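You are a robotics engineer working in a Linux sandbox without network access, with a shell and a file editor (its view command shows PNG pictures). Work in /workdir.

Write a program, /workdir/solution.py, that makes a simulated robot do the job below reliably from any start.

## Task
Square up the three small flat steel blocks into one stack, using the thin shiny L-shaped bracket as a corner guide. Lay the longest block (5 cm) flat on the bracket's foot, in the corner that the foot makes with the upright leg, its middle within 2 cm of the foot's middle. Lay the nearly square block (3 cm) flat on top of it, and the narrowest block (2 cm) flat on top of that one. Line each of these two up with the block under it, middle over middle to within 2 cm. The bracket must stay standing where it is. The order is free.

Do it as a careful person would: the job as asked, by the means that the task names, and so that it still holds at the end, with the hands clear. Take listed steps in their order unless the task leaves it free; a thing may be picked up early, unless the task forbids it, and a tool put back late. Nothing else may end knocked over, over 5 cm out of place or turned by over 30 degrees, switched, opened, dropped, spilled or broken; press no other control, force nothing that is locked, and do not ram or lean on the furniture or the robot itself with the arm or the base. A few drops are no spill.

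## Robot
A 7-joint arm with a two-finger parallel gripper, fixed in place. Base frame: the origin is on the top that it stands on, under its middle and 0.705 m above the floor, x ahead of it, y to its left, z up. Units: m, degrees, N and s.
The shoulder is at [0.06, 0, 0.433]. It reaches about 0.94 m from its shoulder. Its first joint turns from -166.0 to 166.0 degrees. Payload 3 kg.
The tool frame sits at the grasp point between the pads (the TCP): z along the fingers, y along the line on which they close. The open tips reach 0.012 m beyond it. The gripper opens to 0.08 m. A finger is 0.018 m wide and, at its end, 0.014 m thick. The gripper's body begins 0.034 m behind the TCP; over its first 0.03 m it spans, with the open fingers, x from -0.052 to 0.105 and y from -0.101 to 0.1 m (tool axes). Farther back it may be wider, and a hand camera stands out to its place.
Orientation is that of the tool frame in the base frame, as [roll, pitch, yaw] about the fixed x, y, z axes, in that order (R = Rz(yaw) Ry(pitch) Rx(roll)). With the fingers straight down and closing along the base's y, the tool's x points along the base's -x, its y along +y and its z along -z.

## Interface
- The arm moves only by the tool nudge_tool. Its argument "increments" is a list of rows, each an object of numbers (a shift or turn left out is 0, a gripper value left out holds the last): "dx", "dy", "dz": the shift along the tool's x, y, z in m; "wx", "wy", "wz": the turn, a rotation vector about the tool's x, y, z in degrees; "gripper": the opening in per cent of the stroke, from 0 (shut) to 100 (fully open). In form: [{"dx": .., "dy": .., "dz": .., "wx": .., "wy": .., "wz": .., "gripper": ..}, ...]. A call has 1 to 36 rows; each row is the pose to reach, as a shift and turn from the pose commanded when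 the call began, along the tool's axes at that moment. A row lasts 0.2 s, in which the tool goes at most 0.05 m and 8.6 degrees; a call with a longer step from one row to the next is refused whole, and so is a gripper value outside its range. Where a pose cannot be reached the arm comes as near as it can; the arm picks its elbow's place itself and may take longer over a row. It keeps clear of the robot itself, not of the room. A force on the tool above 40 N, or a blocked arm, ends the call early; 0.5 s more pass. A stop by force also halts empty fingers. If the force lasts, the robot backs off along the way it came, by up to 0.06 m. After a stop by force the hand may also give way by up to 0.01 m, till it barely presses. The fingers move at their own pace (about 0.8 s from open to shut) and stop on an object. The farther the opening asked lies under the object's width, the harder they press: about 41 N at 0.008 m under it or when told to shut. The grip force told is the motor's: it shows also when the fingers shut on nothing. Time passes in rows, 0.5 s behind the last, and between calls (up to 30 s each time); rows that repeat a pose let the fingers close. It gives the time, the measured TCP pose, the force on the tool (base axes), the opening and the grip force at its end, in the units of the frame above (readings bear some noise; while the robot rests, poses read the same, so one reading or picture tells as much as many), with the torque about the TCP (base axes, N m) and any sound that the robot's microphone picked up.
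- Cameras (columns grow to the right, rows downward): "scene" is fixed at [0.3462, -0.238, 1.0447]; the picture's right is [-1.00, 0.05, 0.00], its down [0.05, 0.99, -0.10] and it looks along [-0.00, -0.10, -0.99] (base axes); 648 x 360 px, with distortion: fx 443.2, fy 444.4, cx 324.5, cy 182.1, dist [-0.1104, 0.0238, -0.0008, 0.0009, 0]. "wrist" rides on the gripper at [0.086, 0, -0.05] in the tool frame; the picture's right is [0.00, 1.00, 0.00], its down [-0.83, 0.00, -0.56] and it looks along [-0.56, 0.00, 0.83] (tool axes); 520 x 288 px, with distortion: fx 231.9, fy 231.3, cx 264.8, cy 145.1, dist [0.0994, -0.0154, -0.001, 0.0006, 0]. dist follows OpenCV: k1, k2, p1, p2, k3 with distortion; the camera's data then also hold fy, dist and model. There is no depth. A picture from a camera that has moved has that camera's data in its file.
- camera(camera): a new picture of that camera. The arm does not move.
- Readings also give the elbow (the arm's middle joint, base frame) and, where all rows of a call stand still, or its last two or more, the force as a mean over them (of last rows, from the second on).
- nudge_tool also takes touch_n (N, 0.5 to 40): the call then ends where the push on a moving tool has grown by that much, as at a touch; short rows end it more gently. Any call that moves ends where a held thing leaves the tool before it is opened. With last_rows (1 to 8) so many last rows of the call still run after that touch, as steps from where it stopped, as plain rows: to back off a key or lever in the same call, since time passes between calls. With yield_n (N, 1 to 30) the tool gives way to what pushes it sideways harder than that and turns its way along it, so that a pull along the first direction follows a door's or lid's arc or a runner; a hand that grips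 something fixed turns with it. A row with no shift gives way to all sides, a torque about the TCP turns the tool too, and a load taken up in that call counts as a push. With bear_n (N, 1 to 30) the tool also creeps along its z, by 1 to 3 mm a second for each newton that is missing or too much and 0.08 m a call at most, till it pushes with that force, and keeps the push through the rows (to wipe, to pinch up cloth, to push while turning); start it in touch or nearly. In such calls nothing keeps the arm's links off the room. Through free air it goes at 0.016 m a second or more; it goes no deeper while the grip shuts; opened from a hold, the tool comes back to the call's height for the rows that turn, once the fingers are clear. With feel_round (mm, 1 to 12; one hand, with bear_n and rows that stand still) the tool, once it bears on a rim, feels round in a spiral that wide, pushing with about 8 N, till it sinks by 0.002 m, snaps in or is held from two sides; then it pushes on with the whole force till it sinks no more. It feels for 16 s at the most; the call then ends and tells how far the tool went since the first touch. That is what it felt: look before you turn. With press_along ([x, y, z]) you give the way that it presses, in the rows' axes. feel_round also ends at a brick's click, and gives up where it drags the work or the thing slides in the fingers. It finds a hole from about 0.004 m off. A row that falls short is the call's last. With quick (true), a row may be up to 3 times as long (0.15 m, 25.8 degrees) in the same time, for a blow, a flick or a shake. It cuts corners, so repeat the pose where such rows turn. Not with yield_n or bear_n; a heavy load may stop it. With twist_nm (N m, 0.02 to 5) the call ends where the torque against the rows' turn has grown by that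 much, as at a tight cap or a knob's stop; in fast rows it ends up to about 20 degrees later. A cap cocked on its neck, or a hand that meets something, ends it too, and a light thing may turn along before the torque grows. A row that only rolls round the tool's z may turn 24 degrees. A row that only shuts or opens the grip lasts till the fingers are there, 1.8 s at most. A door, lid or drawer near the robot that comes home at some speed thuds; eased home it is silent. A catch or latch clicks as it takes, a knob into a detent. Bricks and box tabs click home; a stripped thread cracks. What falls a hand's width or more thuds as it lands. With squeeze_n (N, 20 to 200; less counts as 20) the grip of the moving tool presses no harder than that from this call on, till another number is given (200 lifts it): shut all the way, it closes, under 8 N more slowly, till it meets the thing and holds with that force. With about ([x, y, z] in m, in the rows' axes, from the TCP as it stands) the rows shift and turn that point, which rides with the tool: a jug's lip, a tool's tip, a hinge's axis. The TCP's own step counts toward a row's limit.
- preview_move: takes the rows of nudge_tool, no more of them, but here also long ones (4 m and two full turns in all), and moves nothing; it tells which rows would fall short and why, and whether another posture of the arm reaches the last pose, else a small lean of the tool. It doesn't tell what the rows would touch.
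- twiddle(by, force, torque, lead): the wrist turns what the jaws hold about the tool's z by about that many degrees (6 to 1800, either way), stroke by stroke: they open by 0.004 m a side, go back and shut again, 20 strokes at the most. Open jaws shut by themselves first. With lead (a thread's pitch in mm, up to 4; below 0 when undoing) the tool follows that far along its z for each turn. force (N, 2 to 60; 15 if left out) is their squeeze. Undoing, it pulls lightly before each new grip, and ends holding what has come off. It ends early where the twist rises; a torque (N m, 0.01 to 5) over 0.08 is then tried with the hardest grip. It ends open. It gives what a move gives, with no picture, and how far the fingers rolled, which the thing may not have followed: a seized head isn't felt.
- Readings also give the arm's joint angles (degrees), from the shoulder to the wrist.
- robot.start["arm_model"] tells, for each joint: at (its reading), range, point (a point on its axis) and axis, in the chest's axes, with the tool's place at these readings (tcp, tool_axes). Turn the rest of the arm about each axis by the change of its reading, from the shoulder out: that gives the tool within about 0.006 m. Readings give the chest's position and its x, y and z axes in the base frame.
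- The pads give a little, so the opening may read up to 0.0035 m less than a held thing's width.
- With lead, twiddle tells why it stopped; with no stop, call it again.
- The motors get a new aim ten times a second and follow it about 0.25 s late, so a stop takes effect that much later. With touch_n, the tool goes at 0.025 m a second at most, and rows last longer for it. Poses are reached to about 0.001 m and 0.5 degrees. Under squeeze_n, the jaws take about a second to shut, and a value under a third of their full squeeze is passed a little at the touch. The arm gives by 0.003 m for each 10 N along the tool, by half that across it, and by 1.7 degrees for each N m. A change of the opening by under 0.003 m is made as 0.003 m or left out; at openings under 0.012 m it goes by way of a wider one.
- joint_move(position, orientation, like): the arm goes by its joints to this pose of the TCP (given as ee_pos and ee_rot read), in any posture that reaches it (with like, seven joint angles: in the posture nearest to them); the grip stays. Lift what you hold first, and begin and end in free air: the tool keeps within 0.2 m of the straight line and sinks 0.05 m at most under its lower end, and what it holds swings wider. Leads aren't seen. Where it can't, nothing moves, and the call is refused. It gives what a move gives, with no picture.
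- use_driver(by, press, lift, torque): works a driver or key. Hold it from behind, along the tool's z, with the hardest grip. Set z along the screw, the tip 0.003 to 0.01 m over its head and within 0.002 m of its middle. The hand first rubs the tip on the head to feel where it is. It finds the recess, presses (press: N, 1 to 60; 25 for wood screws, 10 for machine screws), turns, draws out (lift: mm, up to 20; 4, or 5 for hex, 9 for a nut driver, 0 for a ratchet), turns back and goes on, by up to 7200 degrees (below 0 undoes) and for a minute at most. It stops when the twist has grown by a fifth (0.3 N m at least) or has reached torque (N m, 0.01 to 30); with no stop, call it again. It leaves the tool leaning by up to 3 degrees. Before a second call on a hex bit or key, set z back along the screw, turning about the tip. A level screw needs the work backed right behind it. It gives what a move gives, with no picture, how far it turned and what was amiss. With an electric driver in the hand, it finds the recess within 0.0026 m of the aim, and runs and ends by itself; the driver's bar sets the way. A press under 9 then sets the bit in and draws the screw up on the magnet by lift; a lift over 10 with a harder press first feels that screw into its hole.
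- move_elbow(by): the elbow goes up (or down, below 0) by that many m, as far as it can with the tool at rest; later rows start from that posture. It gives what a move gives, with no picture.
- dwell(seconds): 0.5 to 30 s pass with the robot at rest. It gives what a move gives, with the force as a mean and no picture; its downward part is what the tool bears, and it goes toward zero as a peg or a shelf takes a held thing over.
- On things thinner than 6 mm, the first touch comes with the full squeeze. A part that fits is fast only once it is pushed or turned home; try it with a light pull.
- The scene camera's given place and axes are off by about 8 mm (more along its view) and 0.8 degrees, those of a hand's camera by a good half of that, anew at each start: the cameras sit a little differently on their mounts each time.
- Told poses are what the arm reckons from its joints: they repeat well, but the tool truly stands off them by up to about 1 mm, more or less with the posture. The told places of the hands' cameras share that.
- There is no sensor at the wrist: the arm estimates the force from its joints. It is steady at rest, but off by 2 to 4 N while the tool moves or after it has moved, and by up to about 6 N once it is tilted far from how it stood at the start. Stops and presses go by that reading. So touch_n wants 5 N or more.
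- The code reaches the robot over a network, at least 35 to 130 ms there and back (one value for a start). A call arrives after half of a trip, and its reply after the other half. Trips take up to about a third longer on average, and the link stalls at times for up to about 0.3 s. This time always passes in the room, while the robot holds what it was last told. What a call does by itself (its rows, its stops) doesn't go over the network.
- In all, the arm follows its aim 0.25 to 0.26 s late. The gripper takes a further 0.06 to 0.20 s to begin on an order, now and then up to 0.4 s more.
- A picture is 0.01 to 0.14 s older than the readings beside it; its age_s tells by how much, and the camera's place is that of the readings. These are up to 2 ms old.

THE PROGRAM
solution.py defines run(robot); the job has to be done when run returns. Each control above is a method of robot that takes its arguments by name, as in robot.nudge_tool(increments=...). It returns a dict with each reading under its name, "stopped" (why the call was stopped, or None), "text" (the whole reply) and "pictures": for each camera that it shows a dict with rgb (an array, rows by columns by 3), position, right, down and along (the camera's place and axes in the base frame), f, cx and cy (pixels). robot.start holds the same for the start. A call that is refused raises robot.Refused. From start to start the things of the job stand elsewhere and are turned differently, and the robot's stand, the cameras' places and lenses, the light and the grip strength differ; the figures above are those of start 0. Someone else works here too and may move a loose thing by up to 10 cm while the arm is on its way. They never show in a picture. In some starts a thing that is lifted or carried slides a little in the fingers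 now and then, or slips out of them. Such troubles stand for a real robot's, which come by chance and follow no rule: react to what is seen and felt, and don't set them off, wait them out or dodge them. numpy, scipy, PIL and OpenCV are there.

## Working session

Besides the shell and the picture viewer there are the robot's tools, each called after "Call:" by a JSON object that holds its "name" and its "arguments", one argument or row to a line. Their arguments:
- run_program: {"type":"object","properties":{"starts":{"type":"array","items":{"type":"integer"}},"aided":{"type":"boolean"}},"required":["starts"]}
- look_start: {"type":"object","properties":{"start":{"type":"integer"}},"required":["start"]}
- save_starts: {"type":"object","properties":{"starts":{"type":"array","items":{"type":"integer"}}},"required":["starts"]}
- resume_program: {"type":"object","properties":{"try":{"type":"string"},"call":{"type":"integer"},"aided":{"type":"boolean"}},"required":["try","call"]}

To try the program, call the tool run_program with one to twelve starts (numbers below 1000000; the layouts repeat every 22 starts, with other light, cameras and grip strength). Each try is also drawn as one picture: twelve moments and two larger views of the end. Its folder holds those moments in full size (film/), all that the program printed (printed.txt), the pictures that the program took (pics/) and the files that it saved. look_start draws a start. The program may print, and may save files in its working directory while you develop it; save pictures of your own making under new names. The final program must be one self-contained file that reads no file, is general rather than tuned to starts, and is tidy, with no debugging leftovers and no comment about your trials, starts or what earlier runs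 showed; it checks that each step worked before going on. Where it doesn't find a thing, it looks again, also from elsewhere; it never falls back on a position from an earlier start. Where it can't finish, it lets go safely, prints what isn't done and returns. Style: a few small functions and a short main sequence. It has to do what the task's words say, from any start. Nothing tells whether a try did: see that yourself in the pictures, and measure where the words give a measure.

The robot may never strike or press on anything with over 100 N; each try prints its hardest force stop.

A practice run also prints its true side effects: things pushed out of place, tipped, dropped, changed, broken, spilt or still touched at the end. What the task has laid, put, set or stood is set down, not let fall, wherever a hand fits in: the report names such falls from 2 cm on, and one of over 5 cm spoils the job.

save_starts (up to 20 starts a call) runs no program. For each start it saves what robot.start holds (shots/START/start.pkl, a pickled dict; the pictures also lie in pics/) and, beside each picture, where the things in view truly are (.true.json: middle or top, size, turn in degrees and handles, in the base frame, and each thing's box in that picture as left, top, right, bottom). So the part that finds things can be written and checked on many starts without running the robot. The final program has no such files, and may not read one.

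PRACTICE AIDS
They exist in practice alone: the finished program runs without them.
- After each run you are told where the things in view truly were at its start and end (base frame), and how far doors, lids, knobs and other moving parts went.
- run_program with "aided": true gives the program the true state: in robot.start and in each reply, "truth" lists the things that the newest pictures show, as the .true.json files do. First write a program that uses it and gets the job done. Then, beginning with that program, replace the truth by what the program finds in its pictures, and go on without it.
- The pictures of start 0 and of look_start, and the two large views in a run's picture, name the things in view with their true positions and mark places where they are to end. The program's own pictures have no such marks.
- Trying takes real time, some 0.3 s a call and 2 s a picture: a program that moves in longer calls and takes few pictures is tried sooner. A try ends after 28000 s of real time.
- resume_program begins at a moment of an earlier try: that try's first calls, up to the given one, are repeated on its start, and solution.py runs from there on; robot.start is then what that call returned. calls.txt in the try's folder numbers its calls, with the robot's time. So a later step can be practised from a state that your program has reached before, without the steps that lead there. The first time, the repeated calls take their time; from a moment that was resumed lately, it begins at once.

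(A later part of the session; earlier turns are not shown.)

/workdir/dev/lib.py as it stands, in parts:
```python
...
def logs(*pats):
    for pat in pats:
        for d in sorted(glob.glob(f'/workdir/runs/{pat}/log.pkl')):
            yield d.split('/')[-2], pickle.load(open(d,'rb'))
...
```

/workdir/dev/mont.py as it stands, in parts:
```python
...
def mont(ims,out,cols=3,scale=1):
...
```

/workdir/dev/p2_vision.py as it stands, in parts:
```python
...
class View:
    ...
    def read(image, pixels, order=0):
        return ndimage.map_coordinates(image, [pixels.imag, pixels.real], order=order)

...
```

Call:
{"name": "run_program", "arguments": {
  "starts": [57,58,59,60,61,62,63,64,65,66],
  "aided": true
}}

```text
start 57: the program ran to its end; ended at 205 s after 131 calls; force stops 0; side effects: none; picture: runs/020_start57/film.png
truly, at the start (base frame, m): 50 mm gauge block middle [0.879, 0.083, 0.005], turned 32.0 degrees; angle bracket middle [0.769, 0.047, 0.03], turned -147.0 degrees; 30 mm gauge block middle [0.421, 0.105, 0.005], turned 87.0 degrees; 20 mm gauge block middle [0.572, 0.078, 0.005], turned -126.0 degrees; scanner scan key middle [0.411, 0.238, 0.07], slid to -0.0 (shut 0.0, open 0.002); battery latch middle [0.406, 0.405, 0.106], turned to 0.0 degrees (shut 0.0, open 90.0); scanner power key middle [0.411, 0.198, 0.07], slid to -0.0 (shut 0.0, open 0.002); battery pack middle [0.406, 0.425, 0.084], turned 0.0 degrees; red scanner panel middle [0.451, 0.32, 0.05], turned 0.0 degrees; lens shutter middle [0.576, 0.307, 0.037], slid to 0.0 (shut 0.0, open 0.034); battery pack middle [0.352, 0.65, 0.047], turned 0.0 degrees; battery charger middle [0.37, 0.65, 0.02], turned 0.0 degrees
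truly, at the end (base frame, m): 50 mm gauge block middle [0.772, 0.048, 0.007], turned 33.0 degrees; angle bracket middle [0.77, 0.047, 0.03], turned -147.0 degrees; 30 mm gauge block middle [0.772, 0.048, 0.016], turned 33.0 degrees; 20 mm gauge block middle [0.773, 0.048, 0.025], turned -146.0 degrees; turntable switch middle [0.986, 0.208, 0.039], slid to 0.0 (shut 0.0, open 0.018); lens shutter middle [0.576, 0.307, 0.037], slid to 0.0 (shut 0.0, open 0.034); scanning turntable middle [0.92, 0.315, 0.015], turned 0.0 degrees; turntable plate middle [0.92, 0.33, 0.037], turned to 0.0 degrees (shut 0.0, open 360.0); red scanner panel middle [0.451, 0.32, 0.05], turned 0.0 degrees; primed door hinge half middle [1.11, 0.22, 0.029], turned 20.0 degrees
truly, parts that move: scanner scan key slides from 0 (shut) to 2 (open) mm: -0 at the start, -0 to -0 on the way, -0 at the end; battery latch turns from 0 (shut) to 90 (open) degrees: 0 at the start, 0 to 0 on the way, 0 at the end; scanner power key slides from 0 (shut) to 2 (open) mm: -0 at the start, -0 to -0 on the way, -0 at the end; lens shutter slides from 0 (shut) to 34 (open) mm: 0 at the start, 0 to 0 on the way, 0 at the end; turntable switch slides from 0 (shut) to 18 (open) mm: 0 at the start, 0 to 0 on the way, 0 at the end; turntable plate turns from 0 (shut) to 360 (open) degrees: 0 at the start, 0 to 0 on the way, 0 at the end
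31 cpu 13.71954798

start 58: the program ran to its end; ended at 351 s after 216 calls; force stops 0; side effects: none; picture: runs/020_start58/film.png
truly, at the start (base frame, m): 50 mm gauge block middle [0.624, -0.112, 0.005], turned 162.0 degrees; angle bracket middle [0.708, -0.094, 0.03], turned 164.0 degrees; 30 mm gauge block middle [0.619, 0.041, 0.005], turned 18.0 degrees; 20 mm gauge block middle [0.378, -0.081, 0.005], turned -157.0 degrees
truly, at the end (base frame, m): 50 mm gauge block middle [0.712, -0.095, 0.007], turned -17.0 degrees; angle bracket middle [0.709, -0.094, 0.03], turned 163.0 degrees; 30 mm gauge block middle [0.713, -0.095, 0.016], turned -17.0 degrees; 20 mm gauge block middle [0.712, -0.095, 0.025], turned -16.0 degrees; turntable switch middle [0.786, 0.208, 0.039], slid to 0.0 (shut 0.0, open 0.018); primed door hinge half middle [0.91, 0.22, 0.029], turned 20.0 degrees; scanning turntable middle [0.72, 0.315, 0.015], turned 0.0 degrees; turntable plate middle [0.72, 0.33, 0.037], turned to 0.0 degrees (shut 0.0, open 360.0)
truly, parts that move: scanner power key slides from 0 (shut) to 2 (open) mm: -0 at the start, -0 to -0 on the way, -0 at the end; scanner scan key slides from 0 (shut) to 2 (open) mm: -0 at the start, -0 to -0 on the way, -0 at the end; lens shutter slides from 0 (shut) to 34 (open) mm: 0 at the start, 0 to 0 on the way, 0 at the end; turntable switch slides from 0 (shut) to 18 (open) mm: 0 at the start, 0 to 0 on the way, 0 at the end; turntable plate turns from 0 (shut) to 360 (open) degrees: 0 at the start, 0 to 0 on the way, 0 at the end
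9 the 5 cm block is not where it was
12 a block slipped out of the fingers
20 LOCATE 5 cm block [0.6085 -0.0622 0.0000] yaw -26.1 tilt 0 support 0.94
20 LOCATED up 1.00 [1.67, 0.0]
30 a block slipped out of the fingers
38 LOCATE 3 cm block [0.6188 0.0431 0.0000] yaw 18.8 tilt 0 support 0.90
38 LOCATED up 1.00 [1.66, 0.0]
48 a block slipped out of the fingers
56 LOCATE 2 cm block [0.3906 -0.0794 0.0000] yaw 26.6 tilt 0 support 0.92
56 LOCATED up 1.00 [1.66, 0.0]
63 cpu 27.444334776

start 59: the program ran to its end; ended at 200 s after 115 calls; force stops 0; side effects: none; picture: runs/020_start59/film.png
truly, at the start (base frame, m): 50 mm gauge block middle [0.892, 0.056, 0.005], turned -42.0 degrees; angle bracket middle [0.497, 0.091, 0.03], turned 20.0 degrees; 30 mm gauge block middle [0.633, -0.019, 0.005], turned -26.0 degrees; 20 mm gauge block middle [0.703, 0.026, 0.005], turned 84.0 degrees; turntable switch middle [0.786, 0.208, 0.039], slid to 0.0 (shut 0.0, open 0.018); lens shutter middle [0.376, 0.307, 0.037], slid to 0.0 (shut 0.0, open 0.034); turntable plate middle [0.72, 0.33, 0.037], turned to 0.0 degrees (shut 0.0, open 360.0); scanning turntable middle [0.72, 0.315, 0.015], turned 0.0 degrees; scanner power key middle [0.211, 0.198, 0.07], slid to -0.0 (shut 0.0, open 0.002)
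truly, at the end (base frame, m): 50 mm gauge block middle [0.494, 0.09, 0.007], turned -160.0 degrees; angle bracket middle [0.496, 0.091, 0.03], turned 20.0 degrees; 30 mm gauge block middle [0.494, 0.09, 0.016], turned -160.0 degrees; 20 mm gauge block middle [0.493, 0.09, 0.025], turned -161.0 degrees; lens shutter middle [0.376, 0.307, 0.037], slid to 0.0 (shut 0.0, open 0.034); turntable switch middle [0.786, 0.208, 0.039], slid to 0.0 (shut 0.0, open 0.018); scanning turntable middle [0.72, 0.315, 0.015], turned 0.0 degrees; turntable plate middle [0.72, 0.33, 0.037], turned to 0.0 degrees (shut 0.0, open 360.0); scanner power key middle [0.211, 0.198, 0.07], slid to -0.0 (shut 0.0, open 0.002); scanner scan key middle [0.211, 0.238, 0.07], slid to -0.0 (shut 0.0, open 0.002); red scanner panel middle [0.251, 0.32, 0.05], turned 0.0 degrees; primed door hinge half middle [0.91, 0.22, 0.029], turned 20.0 degrees
truly, parts that move: turntable switch slides from 0 (shut) to 18 (open) mm: 0 at the start, 0 to 0 on the way, 0 at the end; lens shutter slides from 0 (shut) to 34 (open) mm: 0 at the start, 0 to 0 on the way, 0 at the end; turntable plate turns from 0 (shut) to 360 (open) degrees: 0 at the start, 0 to 0 on the way, 0 at the end; scanner power key slides from 0 (shut) to 2 (open) mm: -0 at the start, -0 to -0 on the way, -0 at the end; scanner scan key slides from 0 (shut) to 2 (open) mm: -0 at the start, -0 to -0 on the way, -0 at the end; battery latch turns from 0 (shut) to 90 (open) degrees: 0 at the start, 0 to 0 on the way, 0 at the end
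30 cpu 13.801945989

start 60: the program ran to its end; ended at 353 s after 202 calls; force stops 0; side effects: none; picture: runs/020_start60/film.png
truly, at the start (base frame, m): 50 mm gauge block middle [0.532, -0.673, 0.005], turned 169.0 degrees; angle bracket middle [0.234, -0.303, 0.03], turned -178.0 degrees; 30 mm gauge block middle [0.258, -0.17, 0.005], turned -89.0 degrees; 20 mm gauge block middle [0.289, -0.442, 0.005], turned 6.0 degrees; turntable switch middle [0.632, -0.338, 0.039], slid to 0.0 (shut 0.0, open 0.018); scanning turntable middle [0.661, -0.215, 0.015], turned -45.0 degrees; turntable plate middle [0.672, -0.205, 0.037], turned to 0.0 degrees (shut 0.0, open 360.0); lens shutter middle [0.412, 0.022, 0.037], slid to 0.0 (shut 0.0, open 0.034); primed door hinge half middle [0.728, -0.417, 0.029], turned -25.0 degrees
truly, at the end (base frame, m): 50 mm gauge block middle [0.235, -0.304, 0.007], turned -177.0 degrees; angle bracket middle [0.234, -0.303, 0.03], turned -178.0 degrees; 30 mm gauge block middle [0.237, -0.303, 0.016], turned -178.0 degrees; 20 mm gauge block middle [0.237, -0.304, 0.025], turned -177.0 degrees; lens shutter middle [0.412, 0.022, 0.037], slid to 0.0 (shut 0.0, open 0.034); red scanner panel middle [0.333, 0.12, 0.05], turned -45.0 degrees
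truly, parts that move: turntable switch slides from 0 (shut) to 18 (open) mm: 0 at the start, 0 to 0 on the way, 0 at the end; turntable plate turns from 0 (shut) to 360 (open) degrees: 0 at the start, 0 to 0 on the way, 0 at the end; lens shutter slides from 0 (shut) to 34 (open) mm: 0 at the start, 0 to 0 on the way, 0 at the end; battery latch turns from 0 (shut) to 90 (open) degrees: 0 at the start, 0 to 0 on the way, 0 at the end
27 a block slipped out of the fingers
35 LOCATE 2 cm block [0.2917 -0.4190 0.0000] yaw -41.7 tilt 0 support 0.92
35 LOCATED up -1.00 [0.0, -1.63]
37 a block slipped out of the fingers
45 LOCATE 2 cm block [0.2945 -0.4152 0.0000] yaw -60.6 tilt 0 support 0.88
45 LOCATED up 1.00 [1.63, 0.0]
52 cpu 23.720660387

start 61: the program ran to its end; ended at 338 s after 198 calls; force stops 0; side effects: none; picture: runs/020_start61/film.png
truly, at the start (base frame, m): 50 mm gauge block middle [0.886, 0.023, 0.005], turned -34.0 degrees; angle bracket middle [0.502, 0.025, 0.03], turned -96.0 degrees; 30 mm gauge block middle [0.317, 0.058, 0.005], turned -148.0 degrees; 20 mm gauge block middle [0.7, -0.099, 0.005], turned 76.0 degrees; lens shutter middle [0.376, 0.307, 0.037], slid to 0.0 (shut 0.0, open 0.034); red scanner panel middle [0.251, 0.32, 0.05], turned 0.0 degrees; battery latch middle [0.206, 0.405, 0.106], turned to 0.0 degrees (shut 0.0, open 90.0); turntable plate middle [0.72, 0.33, 0.037], turned to 0.0 degrees (shut 0.0, open 360.0); turntable switch middle [0.786, 0.208, 0.039], slid to 0.0 (shut 0.0, open 0.018); scanning turntable middle [0.72, 0.315, 0.015], turned 0.0 degrees; battery pack middle [0.206, 0.425, 0.084], turned 0.0 degrees
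truly, at the end (base frame, m): 50 mm gauge block middle [0.502, 0.027, 0.007], turned 85.0 degrees; angle bracket middle [0.502, 0.025, 0.03], turned -95.0 degrees; 30 mm gauge block middle [0.503, 0.027, 0.016], turned 85.0 degrees; 20 mm gauge block middle [0.503, 0.028, 0.025], turned -95.0 degrees; lens shutter middle [0.376, 0.307, 0.037], slid to 0.0 (shut 0.0, open 0.034); red scanner panel middle [0.251, 0.32, 0.05], turned 0.0 degrees; turntable switch middle [0.786, 0.208, 0.039], slid to 0.0 (shut 0.0, open 0.018); scanning turntable middle [0.72, 0.315, 0.015], turned 0.0 degrees; turntable plate middle [0.72, 0.33, 0.037], turned to 0.0 degrees (shut 0.0, open 360.0)
truly, parts that move: lens shutter slides from 0 (shut) to 34 (open) mm: 0 at the start, 0 to 0 on the way, 0 at the end; battery latch turns from 0 (shut) to 90 (open) degrees: 0 at the start, 0 to 0 on the way, 0 at the end; turntable plate turns from 0 (shut) to 360 (open) degrees: 0 at the start, 0 to 0 on the way, 0 at the end; turntable switch slides from 0 (shut) to 18 (open) mm: 0 at the start, 0 to 0 on the way, 0 at the end; scanner power key slides from 0 (shut) to 2 (open) mm: -0 at the start, -0 to -0 on the way, -0 at the end; scanner scan key slides from 0 (shut) to 2 (open) mm: -0 at the start, -0 to -0 on the way, -0 at the end
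26 the 3 cm block is not where it was
49 cpu 21.168661851

start 62: the program ran to its end; ended at 201 s after 126 calls; force stops 0; side effects: none; picture: runs/020_start62/film.png
truly, at the start (base frame, m): 50 mm gauge block middle [0.882, -0.108, 0.005], turned 118.0 degrees; angle bracket middle [0.615, -0.042, 0.03], turned 154.0 degrees; 30 mm gauge block middle [0.296, -0.108, 0.005], turned -82.0 degrees; 20 mm gauge block middle [0.679, 0.018, 0.005], turned 7.0 degrees; lens shutter middle [0.376, 0.307, 0.037], slid to 0.0 (shut 0.0, open 0.034); scanner power key middle [0.211, 0.198, 0.07], slid to -0.0 (shut 0.0, open 0.002); scanner scan key middle [0.211, 0.238, 0.07], slid to -0.0 (shut 0.0, open 0.002); red scanner panel middle [0.251, 0.32, 0.05], turned 0.0 degrees; turntable plate middle [0.72, 0.33, 0.037], turned to 0.0 degrees (shut 0.0, open 360.0); battery pack middle [0.206, 0.425, 0.084], turned 0.0 degrees; scanning turntable middle [0.72, 0.315, 0.015], turned 0.0 degrees; turntable switch middle [0.786, 0.208, 0.039], slid to 0.0 (shut 0.0, open 0.018)
truly, at the end (base frame, m): 50 mm gauge block middle [0.618, -0.042, 0.007], turned 153.0 degrees; angle bracket middle [0.615, -0.042, 0.03], turned 153.0 degrees; 30 mm gauge block middle [0.619, -0.043, 0.016], turned 153.0 degrees; 20 mm gauge block middle [0.617, -0.043, 0.025], turned 154.0 degrees; turntable switch middle [0.786, 0.208, 0.039], slid to 0.0 (shut 0.0, open 0.018); scanning turntable middle [0.72, 0.315, 0.015], turned 0.0 degrees; turntable plate middle [0.72, 0.33, 0.037], turned to 0.0 degrees (shut 0.0, open 360.0); primed door hinge half middle [0.91, 0.22, 0.029], turned 20.0 degrees; lens shutter middle [0.376, 0.307, 0.037], slid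 to 0.0 (shut 0.0, open 0.034)
truly, parts that move: lens shutter slides from 0 (shut) to 34 (open) mm: 0 at the start, 0 to 0 on the way, 0 at the end; scanner power key slides from 0 (shut) to 2 (open) mm: -0 at the start, -0 to -0 on the way, -0 at the end; scanner scan key slides from 0 (shut) to 2 (open) mm: -0 at the start, -0 to -0 on the way, -0 at the end; turntable plate turns from 0 (shut) to 360 (open) degrees: 0 at the start, 0 to 0 on the way, 0 at the end; turntable switch slides from 0 (shut) to 18 (open) mm: 0 at the start, 0 to 0 on the way, 0 at the end
31 cpu 13.896978738

start 63: the program ran to its end; ended at 197 s after 124 calls; force stops 0; side effects: none; picture: runs/020_start63/film.png
truly, at the start (base frame, m): 50 mm gauge block middle [0.72, -0.077, 0.005], turned -66.0 degrees; angle bracket middle [0.813, 0.091, 0.03], turned -161.0 degrees; 30 mm gauge block middle [0.282, 0.041, 0.005], turned -18.0 degrees; 20 mm gauge block middle [0.355, -0.106, 0.005], turned 141.0 degrees
truly, at the end (base frame, m): 50 mm gauge block middle [0.815, 0.092, 0.007], turned 19.0 degrees; angle bracket middle [0.814, 0.091, 0.03], turned -161.0 degrees; 30 mm gauge block middle [0.817, 0.092, 0.016], turned -161.0 degrees; 20 mm gauge block middle [0.816, 0.092, 0.025], turned 19.0 degrees; primed door hinge half middle [0.91, 0.22, 0.029], turned 20.0 degrees; turntable plate middle [0.72, 0.33, 0.037], turned to 0.0 degrees (shut 0.0, open 360.0); scanning turntable middle [0.72, 0.315, 0.015], turned 0.0 degrees; cast bearing flange middle [0.92, 0.36, 0.025], turned 0.0 degrees; microfibre cloth middle [1.127, 0.248, 0.003], its own corners [[1.027, 0.145, 0.003], [1.224, 0.146, 0.003], [1.224, 0.344, 0.003], [1.027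, 0.343, 0.004]], 100% lying open; door latch housing middle [0.938, 0.498, 0.026], turned -15.0 degrees
truly, parts that move: scanner power key slides from 0 (shut) to 2 (open) mm: -0 at the start, -0 to -0 on the way, -0 at the end; scanner scan key slides from 0 (shut) to 2 (open) mm: -0 at the start, -0 to -0 on the way, -0 at the end; turntable switch slides from 0 (shut) to 18 (open) mm: 0 at the start, 0 to 0 on the way, 0 at the end; turntable plate turns from 0 (shut) to 360 (open) degrees: 0 at the start, 0 to 0 on the way, 0 at the end; lens shutter slides from 0 (shut) to 34 (open) mm: 0 at the start, 0 to 0 on the way, 0 at the end
31 cpu 14.025794392

start 64: the program ran to its end; ended at 309 s after 183 calls; force stops 0; side effects: none; picture: runs/020_start64/film.png
truly, at the start (base frame, m): 50 mm gauge block middle [0.502, -0.565, 0.005], turned -158.0 degrees; angle bracket middle [0.364, -0.389, 0.03], turned -148.0 degrees; 30 mm gauge block middle [0.12, -0.223, 0.005], turned 5.0 degrees; 20 mm gauge block middle [0.418, -0.31, 0.005], turned 163.0 degrees; lens shutter middle [0.483, -0.049, 0.037], slid to 0.0 (shut 0.0, open 0.034); turntable plate middle [0.743, -0.275, 0.037], turned to 0.0 degrees (shut 0.0, open 360.0); scanning turntable middle [0.732, -0.286, 0.015], turned -45.0 degrees; red scanner panel middle [0.403, 0.049, 0.05], turned -45.0 degrees; scanner scan key middle [0.317, 0.019, 0.07], slid to -0.0 (shut 0.0, open 0.002); scanner power key middle [0.289, -0.009, 0.07], slid to -0.0 (shut 0.0, open 0.002); turntable switch middle [0.703, -0.408, 0.039], slid to 0.0 (shut 0.0, open 0.018); battery latch middle [0.432, 0.141, 0.106], turned to 0.0 degrees (shut 0.0, open 90.0); battery pack middle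 [0.446, 0.155, 0.084], turned -45.0 degrees; bright steel bracket middle [0.785, 0.007, 0.02], turned -45.0 degrees; lab beaker middle [0.933, -0.198, 0.048], turned -45.0 degrees; primed door hinge half middle [0.799, -0.488, 0.029], turned -25.0 degrees
truly, at the end (base frame, m): 50 mm gauge block middle [0.366, -0.388, 0.007], turned 32.0 degrees; angle bracket middle [0.364, -0.389, 0.03], turned -148.0 degrees; 30 mm gauge block middle [0.366, -0.388, 0.016], turned 31.0 degrees; 20 mm gauge block middle [0.367, -0.387, 0.025], turned 33.0 degrees; scanner power key middle [0.289, -0.009, 0.07], slid to -0.0 (shut 0.0, open 0.002); turntable switch middle [0.703, -0.408, 0.039], slid to 0.0 (shut 0.0, open 0.018); red scanner panel middle [0.403, 0.049, 0.05], turned -45.0 degrees; scanning turntable middle [0.732, -0.286, 0.015], turned -45.0 degrees
truly, parts that move: lens shutter slides from 0 (shut) to 34 (open) mm: 0 at the start, 0 to 0 on the way, 0 at the end; turntable plate turns from 0 (shut) to 360 (open) degrees: 0 at the start, 0 to 0 on the way, 0 at the end; scanner scan key slides from 0 (shut) to 2 (open) mm: -0 at the start, -0 to -0 on the way, -0 at the end; scanner power key slides from 0 (shut) to 2 (open) mm: -0 at the start, -0 to -0 on the way, -0 at the end; turntable switch slides from 0 (shut) to 18 (open) mm: 0 at the start, 0 to 0 on the way, 0 at the end; battery latch turns from 0 (shut) to 90 (open) degrees: 0 at the start, 0 to 0 on the way, 0 at the end
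36 the 2 cm block does not sit well in the fingers
48 cpu 21.968319764

start 65: the program ran to its end; ended at 498 s after 289 calls; force stops 0; side effects: none; picture: runs/020_start65/film.png
truly, at the start (base frame, m): 50 mm gauge block middle [0.768, -0.023, 0.005], turned -96.0 degrees; angle bracket middle [0.616, 0.006, 0.03], turned 18.0 degrees; 30 mm gauge block middle [0.607, 0.073, 0.005], turned -27.0 degrees; 20 mm gauge block middle [0.32, -0.066, 0.005], turned 0.0 degrees
truly, at the end (base frame, m): 50 mm gauge block middle [0.619, 0.007, 0.007], turned 18.0 degrees; angle bracket middle [0.616, 0.006, 0.03], turned 18.0 degrees; 30 mm gauge block middle [0.614, 0.005, 0.016], turned 18.0 degrees; 20 mm gauge block middle [0.613, 0.005, 0.025], turned 18.0 degrees; turntable switch middle [0.786, 0.208, 0.039], slid to 0.0 (shut 0.0, open 0.018); scanning turntable middle [0.72, 0.315, 0.015], turned 0.0 degrees; turntable plate middle [0.72, 0.33, 0.037], turned to 0.0 degrees (shut 0.0, open 360.0); primed door hinge half middle [0.91, 0.22, 0.029], turned 20.0 degrees; lens shutter middle [0.376, 0.307, 0.037], slid to 0.0 (shut 0.0, open 0.034)
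truly, parts that move: scanner power key slides from 0 (shut) to 2 (open) mm: -0 at the start, -0 to -0 on the way, -0 at the end; scanner scan key slides from 0 (shut) to 2 (open) mm: -0 at the start, -0 to -0 on the way, -0 at the end; lens shutter slides from 0 (shut) to 34 (open) mm: 0 at the start, 0 to 0 on the way, 0 at the end; turntable switch slides from 0 (shut) to 18 (open) mm: 0 at the start, 0 to 0 on the way, 0 at the end; turntable plate turns from 0 (shut) to 360 (open) degrees: 0 at the start, 0 to 0 on the way, 0 at the end
10 a block slipped out of the fingers
18 LOCATE 5 cm block [0.7715 -0.0316 0.0172] yaw 33.9 tilt 90 support 0.81
18 LOCATED up 0.00 [0.31, -0.28]
20 a block slipped out of the fingers
28 LOCATE 5 cm block [0.5255 -0.0296 0.0000] yaw -30.9 tilt 0 support 0.88
28 LOCATED up 1.00 [1.66, 0.0]
38 a block slipped out of the fingers
42 LOCATE 3 cm block [0.5992 0.0678 0.0000] yaw -0.4 tilt 0 support 0.84
42 LOCATED up 1.00 [1.64, 0.0]
45 a block slipped out of the fingers
49 LOCATE 3 cm block [0.5955 0.0599 0.0000] yaw 34.8 tilt 0 support 0.88
49 LOCATED up 1.00 [1.63, 0.0]
52 a block slipped out of the fingers
56 LOCATE 3 cm block [0.5937 0.0564 0.0000] yaw 28.4 tilt 0 support 0.82
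56 LOCATED up 1.00 [1.45, 0.0]
79 cpu 36.360001425

start 66: the program ran to its end; ended at 232 s after 142 calls; force stops 0; side effects: none; picture: runs/020_start66/film.png
truly, at the start (base frame, m): 50 mm gauge block middle [0.68, -0.544, 0.005], turned 167.0 degrees; angle bracket middle [0.555, -0.475, 0.03], turned -156.0 degrees; 30 mm gauge block middle [0.352, -0.261, 0.005], turned -154.0 degrees; 20 mm gauge block middle [0.184, -0.307, 0.005], turned 30.0 degrees; turntable switch middle [0.632, -0.338, 0.039], slid to 0.0 (shut 0.0, open 0.018); scanning turntable middle [0.661, -0.215, 0.015], turned -45.0 degrees; turntable plate middle [0.672, -0.205, 0.037], turned to 0.0 degrees (shut 0.0, open 360.0); lens shutter middle [0.412, 0.022, 0.037], slid to 0.0 (shut 0.0, open 0.034); primed door hinge half middle [0.728, -0.417, 0.029], turned -25.0 degrees; scanner power key middle [0.218, 0.062, 0.07], slid to -0.0 (shut 0.0, open 0.002)
truly, at the end (base frame, m): 50 mm gauge block middle [0.557, -0.473, 0.007], turned -156.0 degrees; angle bracket middle [0.555, -0.475, 0.03], turned -156.0 degrees; 30 mm gauge block middle [0.558, -0.474, 0.016], turned -156.0 degrees; 20 mm gauge block middle [0.558, -0.475, 0.025], turned -156.0 degrees; turntable switch middle [0.632, -0.338, 0.039], slid to 0.0 (shut 0.0, open 0.018); primed door hinge half middle [0.728, -0.417, 0.029], turned -25.0 degrees; scanning turntable middle [0.661, -0.215, 0.015], turned -45.0 degrees; turntable plate middle [0.672, -0.205, 0.037], turned to 0.0 degrees (shut 0.0, open 360.0); cast bearing flange middle [0.835, -0.325, 0.025], turned -45.0 degrees; microfibre cloth middle [0.902, -0.551, 0.003], its own corners [[0.758, -0.553, 0.003], [0.898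, -0.691, 0.003], [1.038, -0.551, 0.003], [0.898, -0.412, 0.004]], 100% lying open
truly, parts that move: turntable switch slides from 0 (shut) to 18 (open) mm: 0 at the start, 0 to 0 on the way, 0 at the end; turntable plate turns from 0 (shut) to 360 (open) degrees: 0 at the start, 0 to 0 on the way, 0 at the end; lens shutter slides from 0 (shut) to 34 (open) mm: 0 at the start, 0 to 0 on the way, 0 at the end; scanner power key slides from 0 (shut) to 2 (open) mm: -0 at the start, -0 to -0 on the way, -0 at the end; scanner scan key slides from 0 (shut) to 2 (open) mm: -0 at the start, -0 to -0 on the way, -0 at the end
10 the 5 cm block is not where it was
34 cpu 15.555254076999999
```

```bash
cd /workdir/runs && grep -B3 "does not sit" 020_start64/debug.txt 018_start51/debug.txt | cut -c1-170; grep "PLAN\|REVIEW\|Setb" 020_start61/debug.txt | cut -c1-170;  grep -h "REVIEW 3" 020*/debug.txt | cut -c1-150; cd ../dev; cat > t34.py <<'E'
exec(open('/workdir/dev/lib.py').read())
ims=[]
for a in sys.argv[1:]:
    n,i=a.split(':'); name,L=next(logs(n)); ims.append(L[int(i)]['pic']['rgb'][...,::-1])
mont(ims,'/tmp/m.png',2,1)
E
python3 t34.py 020_start64:35 018_start51:29
```

```text
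020_start64/debug.txt-     lower touch=False z 0.0159 goal 0.0159 F [0.7, 2.0, 0.8]
020_start64/debug.txt-  pic 35 t=222.6 at [ 0.337 -0.406  0.125] h 32 lean 30 ['check_load', 'move_next', 'run']
020_start64/debug.txt-     refit top face n=1 support 0.40 moved [-0. -0.  0.] -0.0
020_start64/debug.txt:Setback: the 2 cm block does not sit well in the fingers
--
018_start51/debug.txt-     lower touch=False z 0.0144 goal 0.0144 F [-1.1, 0.7, 1.3]
018_start51/debug.txt-  pic 29 t=176.7 at [0.687 0.138 0.125] h -147 lean 10 ['check_load', 'move_next', 'run']
018_start51/debug.txt-     refit top face n=1 support 0.55 moved [-0.   0.   0.2] -0.0
018_start51/debug.txt:Setback: the 5 cm block does not sit well in the fingers
PLAN 5 cm block from [0.8843 0.0231 0.0000] yaw -34.6 to [0.5013 0.0282 0.0025] yaw 84.6 aside False span 0.035 lean 40 offset [-0.01  0.  ] cost 2.80
REVIEW 1 [array([ 0.5, -0.1,  0. ])]
PLAN 3 cm block from [0.3156 0.0586 0.0000] yaw 33.8 to [0.3600 0.0400 0.0000] yaw 60.0 aside False span 0.030 lean 30 offset [0. 0.] cost 1.25
REVIEW 1 [array([0.6, 0. , 0. ])]
PLAN 3 cm block from [0.3593 0.0404 0.0000] yaw 62.0 to [0.5015 0.0281 0.0115] yaw 84.9 aside False span 0.035 lean 10 offset [-0.006  0.   ] cost 0.55
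Setback: the 3 cm block is not where it was
PLAN 3 cm block from [0.4407 0.1013 0.0000] yaw -119.7 to [0.3600 0.0400 0.0000] yaw 60.0 aside False span 0.030 lean 10 offset [0. 0.] cost 1.25
REVIEW 1 [array([ 0.6, -0. ,  0. ])]
PLAN 3 cm block from [0.3599 0.0407 0.0000] yaw 60.8 to [0.5017 0.0281 0.0115] yaw 84.8 aside False span 0.035 lean 20 offset [-0.006  0.   ] cost 1.80
REVIEW 2 [array([ 0.8, -1.4,  0. ]), array([ 0.1, -0.2,  0. ])]
PLAN 2 cm block from [0.6980 -0.0986 0.0000] yaw -104.4 to [0.5017 0.0281 0.0205] yaw 85.1 aside False span 0.035 lean 10 offset [-0.004  0.   ] cost 0.55
REVIEW 3 [array([ 0.8, -0.8,  0. ]), array([-0.2,  0.7,  0. ]), array([0.3, 0.5, 0. ])]
REVIEW 3 [array([ 1., -0.,  0.]), array([0.5, 0.4, 0. ]), array([-0.2,  0.8,  0. ])]
REVIEW 3 [array([ 0.8, -0.2,  0. ]), array([-0.5, -0.8,  0. ]), array([-0. , -0.2,  0. ])]
REVIEW 3 [array([ 1.1, -0.2,  0. ]), array([ 0.3, -0.1,  0. ]), array([-1.1,  0.4,  0. ])]
REVIEW 3 [array([ 1.8, -0.9,  0. ]), array([-0.9, -0.3,  0. ]), array([-0.7,  0.5,  0. ])]
REVIEW 3 [array([ 0.8, -0.8,  0. ]), array([-0.2,  0.7,  0. ]), array([0.3, 0.5, 0. ])]
REVIEW 3 [array([ 0.6, -1.6,  0. ]), array([-0.8, -0.5,  0. ]), array([0.3, 0.6, 0. ])]
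REVIEW 3 [array([1.9, 0.3, 0. ]), array([0.1, 0. , 0. ]), array([ 0.2, -0.1,  0. ])]
REVIEW 3 [array([0.2, 0.3, 0. ]), array([2.1, 0.2, 0. ]), array([-0.7,  0.1,  0. ])]
REVIEW 3 [array([5.8, 0.4, 0. ]), array([-0.1,  0.9,  0. ]), array([0.2, 0.9, 0. ])]
REVIEW 3 [array([ 0.9, -1.7,  0. ]), array([-0.3, -0.4,  0. ]), array([0.9, 0.6, 0. ])]
```

View /tmp/m.png

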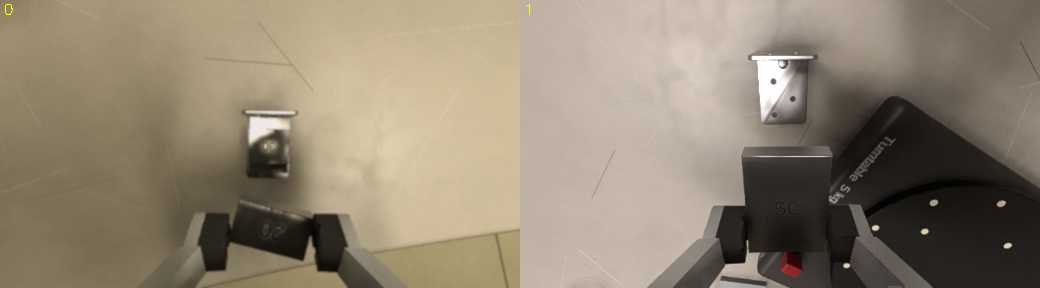

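```bash
cd /workdir/runs && grep -h -A1 "check_load" 01[3-9]*/debug.txt 020*/debug.txt | grep "refit top" | awk '{print $6}' | sort -n | head -24 | tr '\n' ' '; echo; grep -h -A2 "check_load" 01[3-9]*/debug.txt 020*/debug.txt | grep "refit stack" | awk '{print $5}' | sort -n | head -14 | tr '\n' ' '; echo; grep -h -A1 "'confirm'" 01[3-9]*/debug.txt 020*/debug.txt | grep "refit" | awk '{print $7}' | sort -n | awk '$1<0.7' | tr '\n' ' '; echo;  grep -h "refit top face n=4" 01[5-9]*/debug.txt 020*/debug.txt | awk '{print $6}' | sort -n | head -30 | tr '\n' ' '; echo; grep -B9 "does not sit" 020_start64/debug.txt | cut -c1-170 | head -7
```

```text
0.33 0.40 0.41 0.55 0.60 0.63 0.64 0.66 0.66 0.67 0.70 0.74 0.75 0.75 0.77 0.77 0.78 0.79 0.80 0.81 0.82 0.82 0.83 0.83 
0.69 0.70 0.72 0.72 0.72 0.74 0.74 0.74 0.75 0.75 0.76 0.77 0.78 0.78 
0.00 0.01 0.01 0.03 0.03 0.04 0.04 0.06 0.09 0.09 0.12 0.14 0.15 0.21 0.46 0.55 0.64 0.66 0.66 0.67 0.68 0.68 0.69 0.69 
0.62 0.62 0.63 0.63 0.66 0.68 0.70 0.70 0.71 0.71 0.72 0.72 0.72 0.72 0.72 0.73 0.74 0.74 0.74 0.74 0.75 0.75 0.75 0.75 0.75 0.75 0.75 0.76 0.76 0.76 
     seen [('2 cm block', '[0.4176 -0.3102 0.0000] yaw -16.6', '0.71 1.00', True)]
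PLAN 2 cm block from [0.4176 -0.3102 0.0000] yaw 163.4 to [0.3660 -0.3880 0.0205] yaw 32.4 aside False span 0.035 lean 30 offset [-0.004  0.   ] cost 2.05
  pic 33 t=205.7 at [ 0.421 -0.311  0.125] h 178 lean 30 ['confirm', 'pick', 'move_next']
     refit 2 cm block n=1 support 0.80 moved [-0.   1.1  0. ] -0.1
  pic 34 t=210.9 at [ 0.421 -0.312  0.046] h 178 lean 30 ['confirm', 'pick', 'move_next']
     refit 2 cm block n=1 support 0.78 moved [0. 0. 0.] 0.3
     lower touch=False z 0.0159 goal 0.0159 F [0.7, 2.0, 0.8]
```

```bash
cd /workdir/runs && for f in 01[3-9]*/debug.txt 020*/debug.txt; do awk -v f=${f%/*} '/refit stack n=4/{k=0; s=""} /refit top face n=4/{k++; s=s" "$6; if(k==1) first=$6} /^REVIEW/{ if(k>0 && first<0.74) print f, s, $1, $2; k=0}' $f; done
```

```text
018_start49  0.63 REVIEW 0
```

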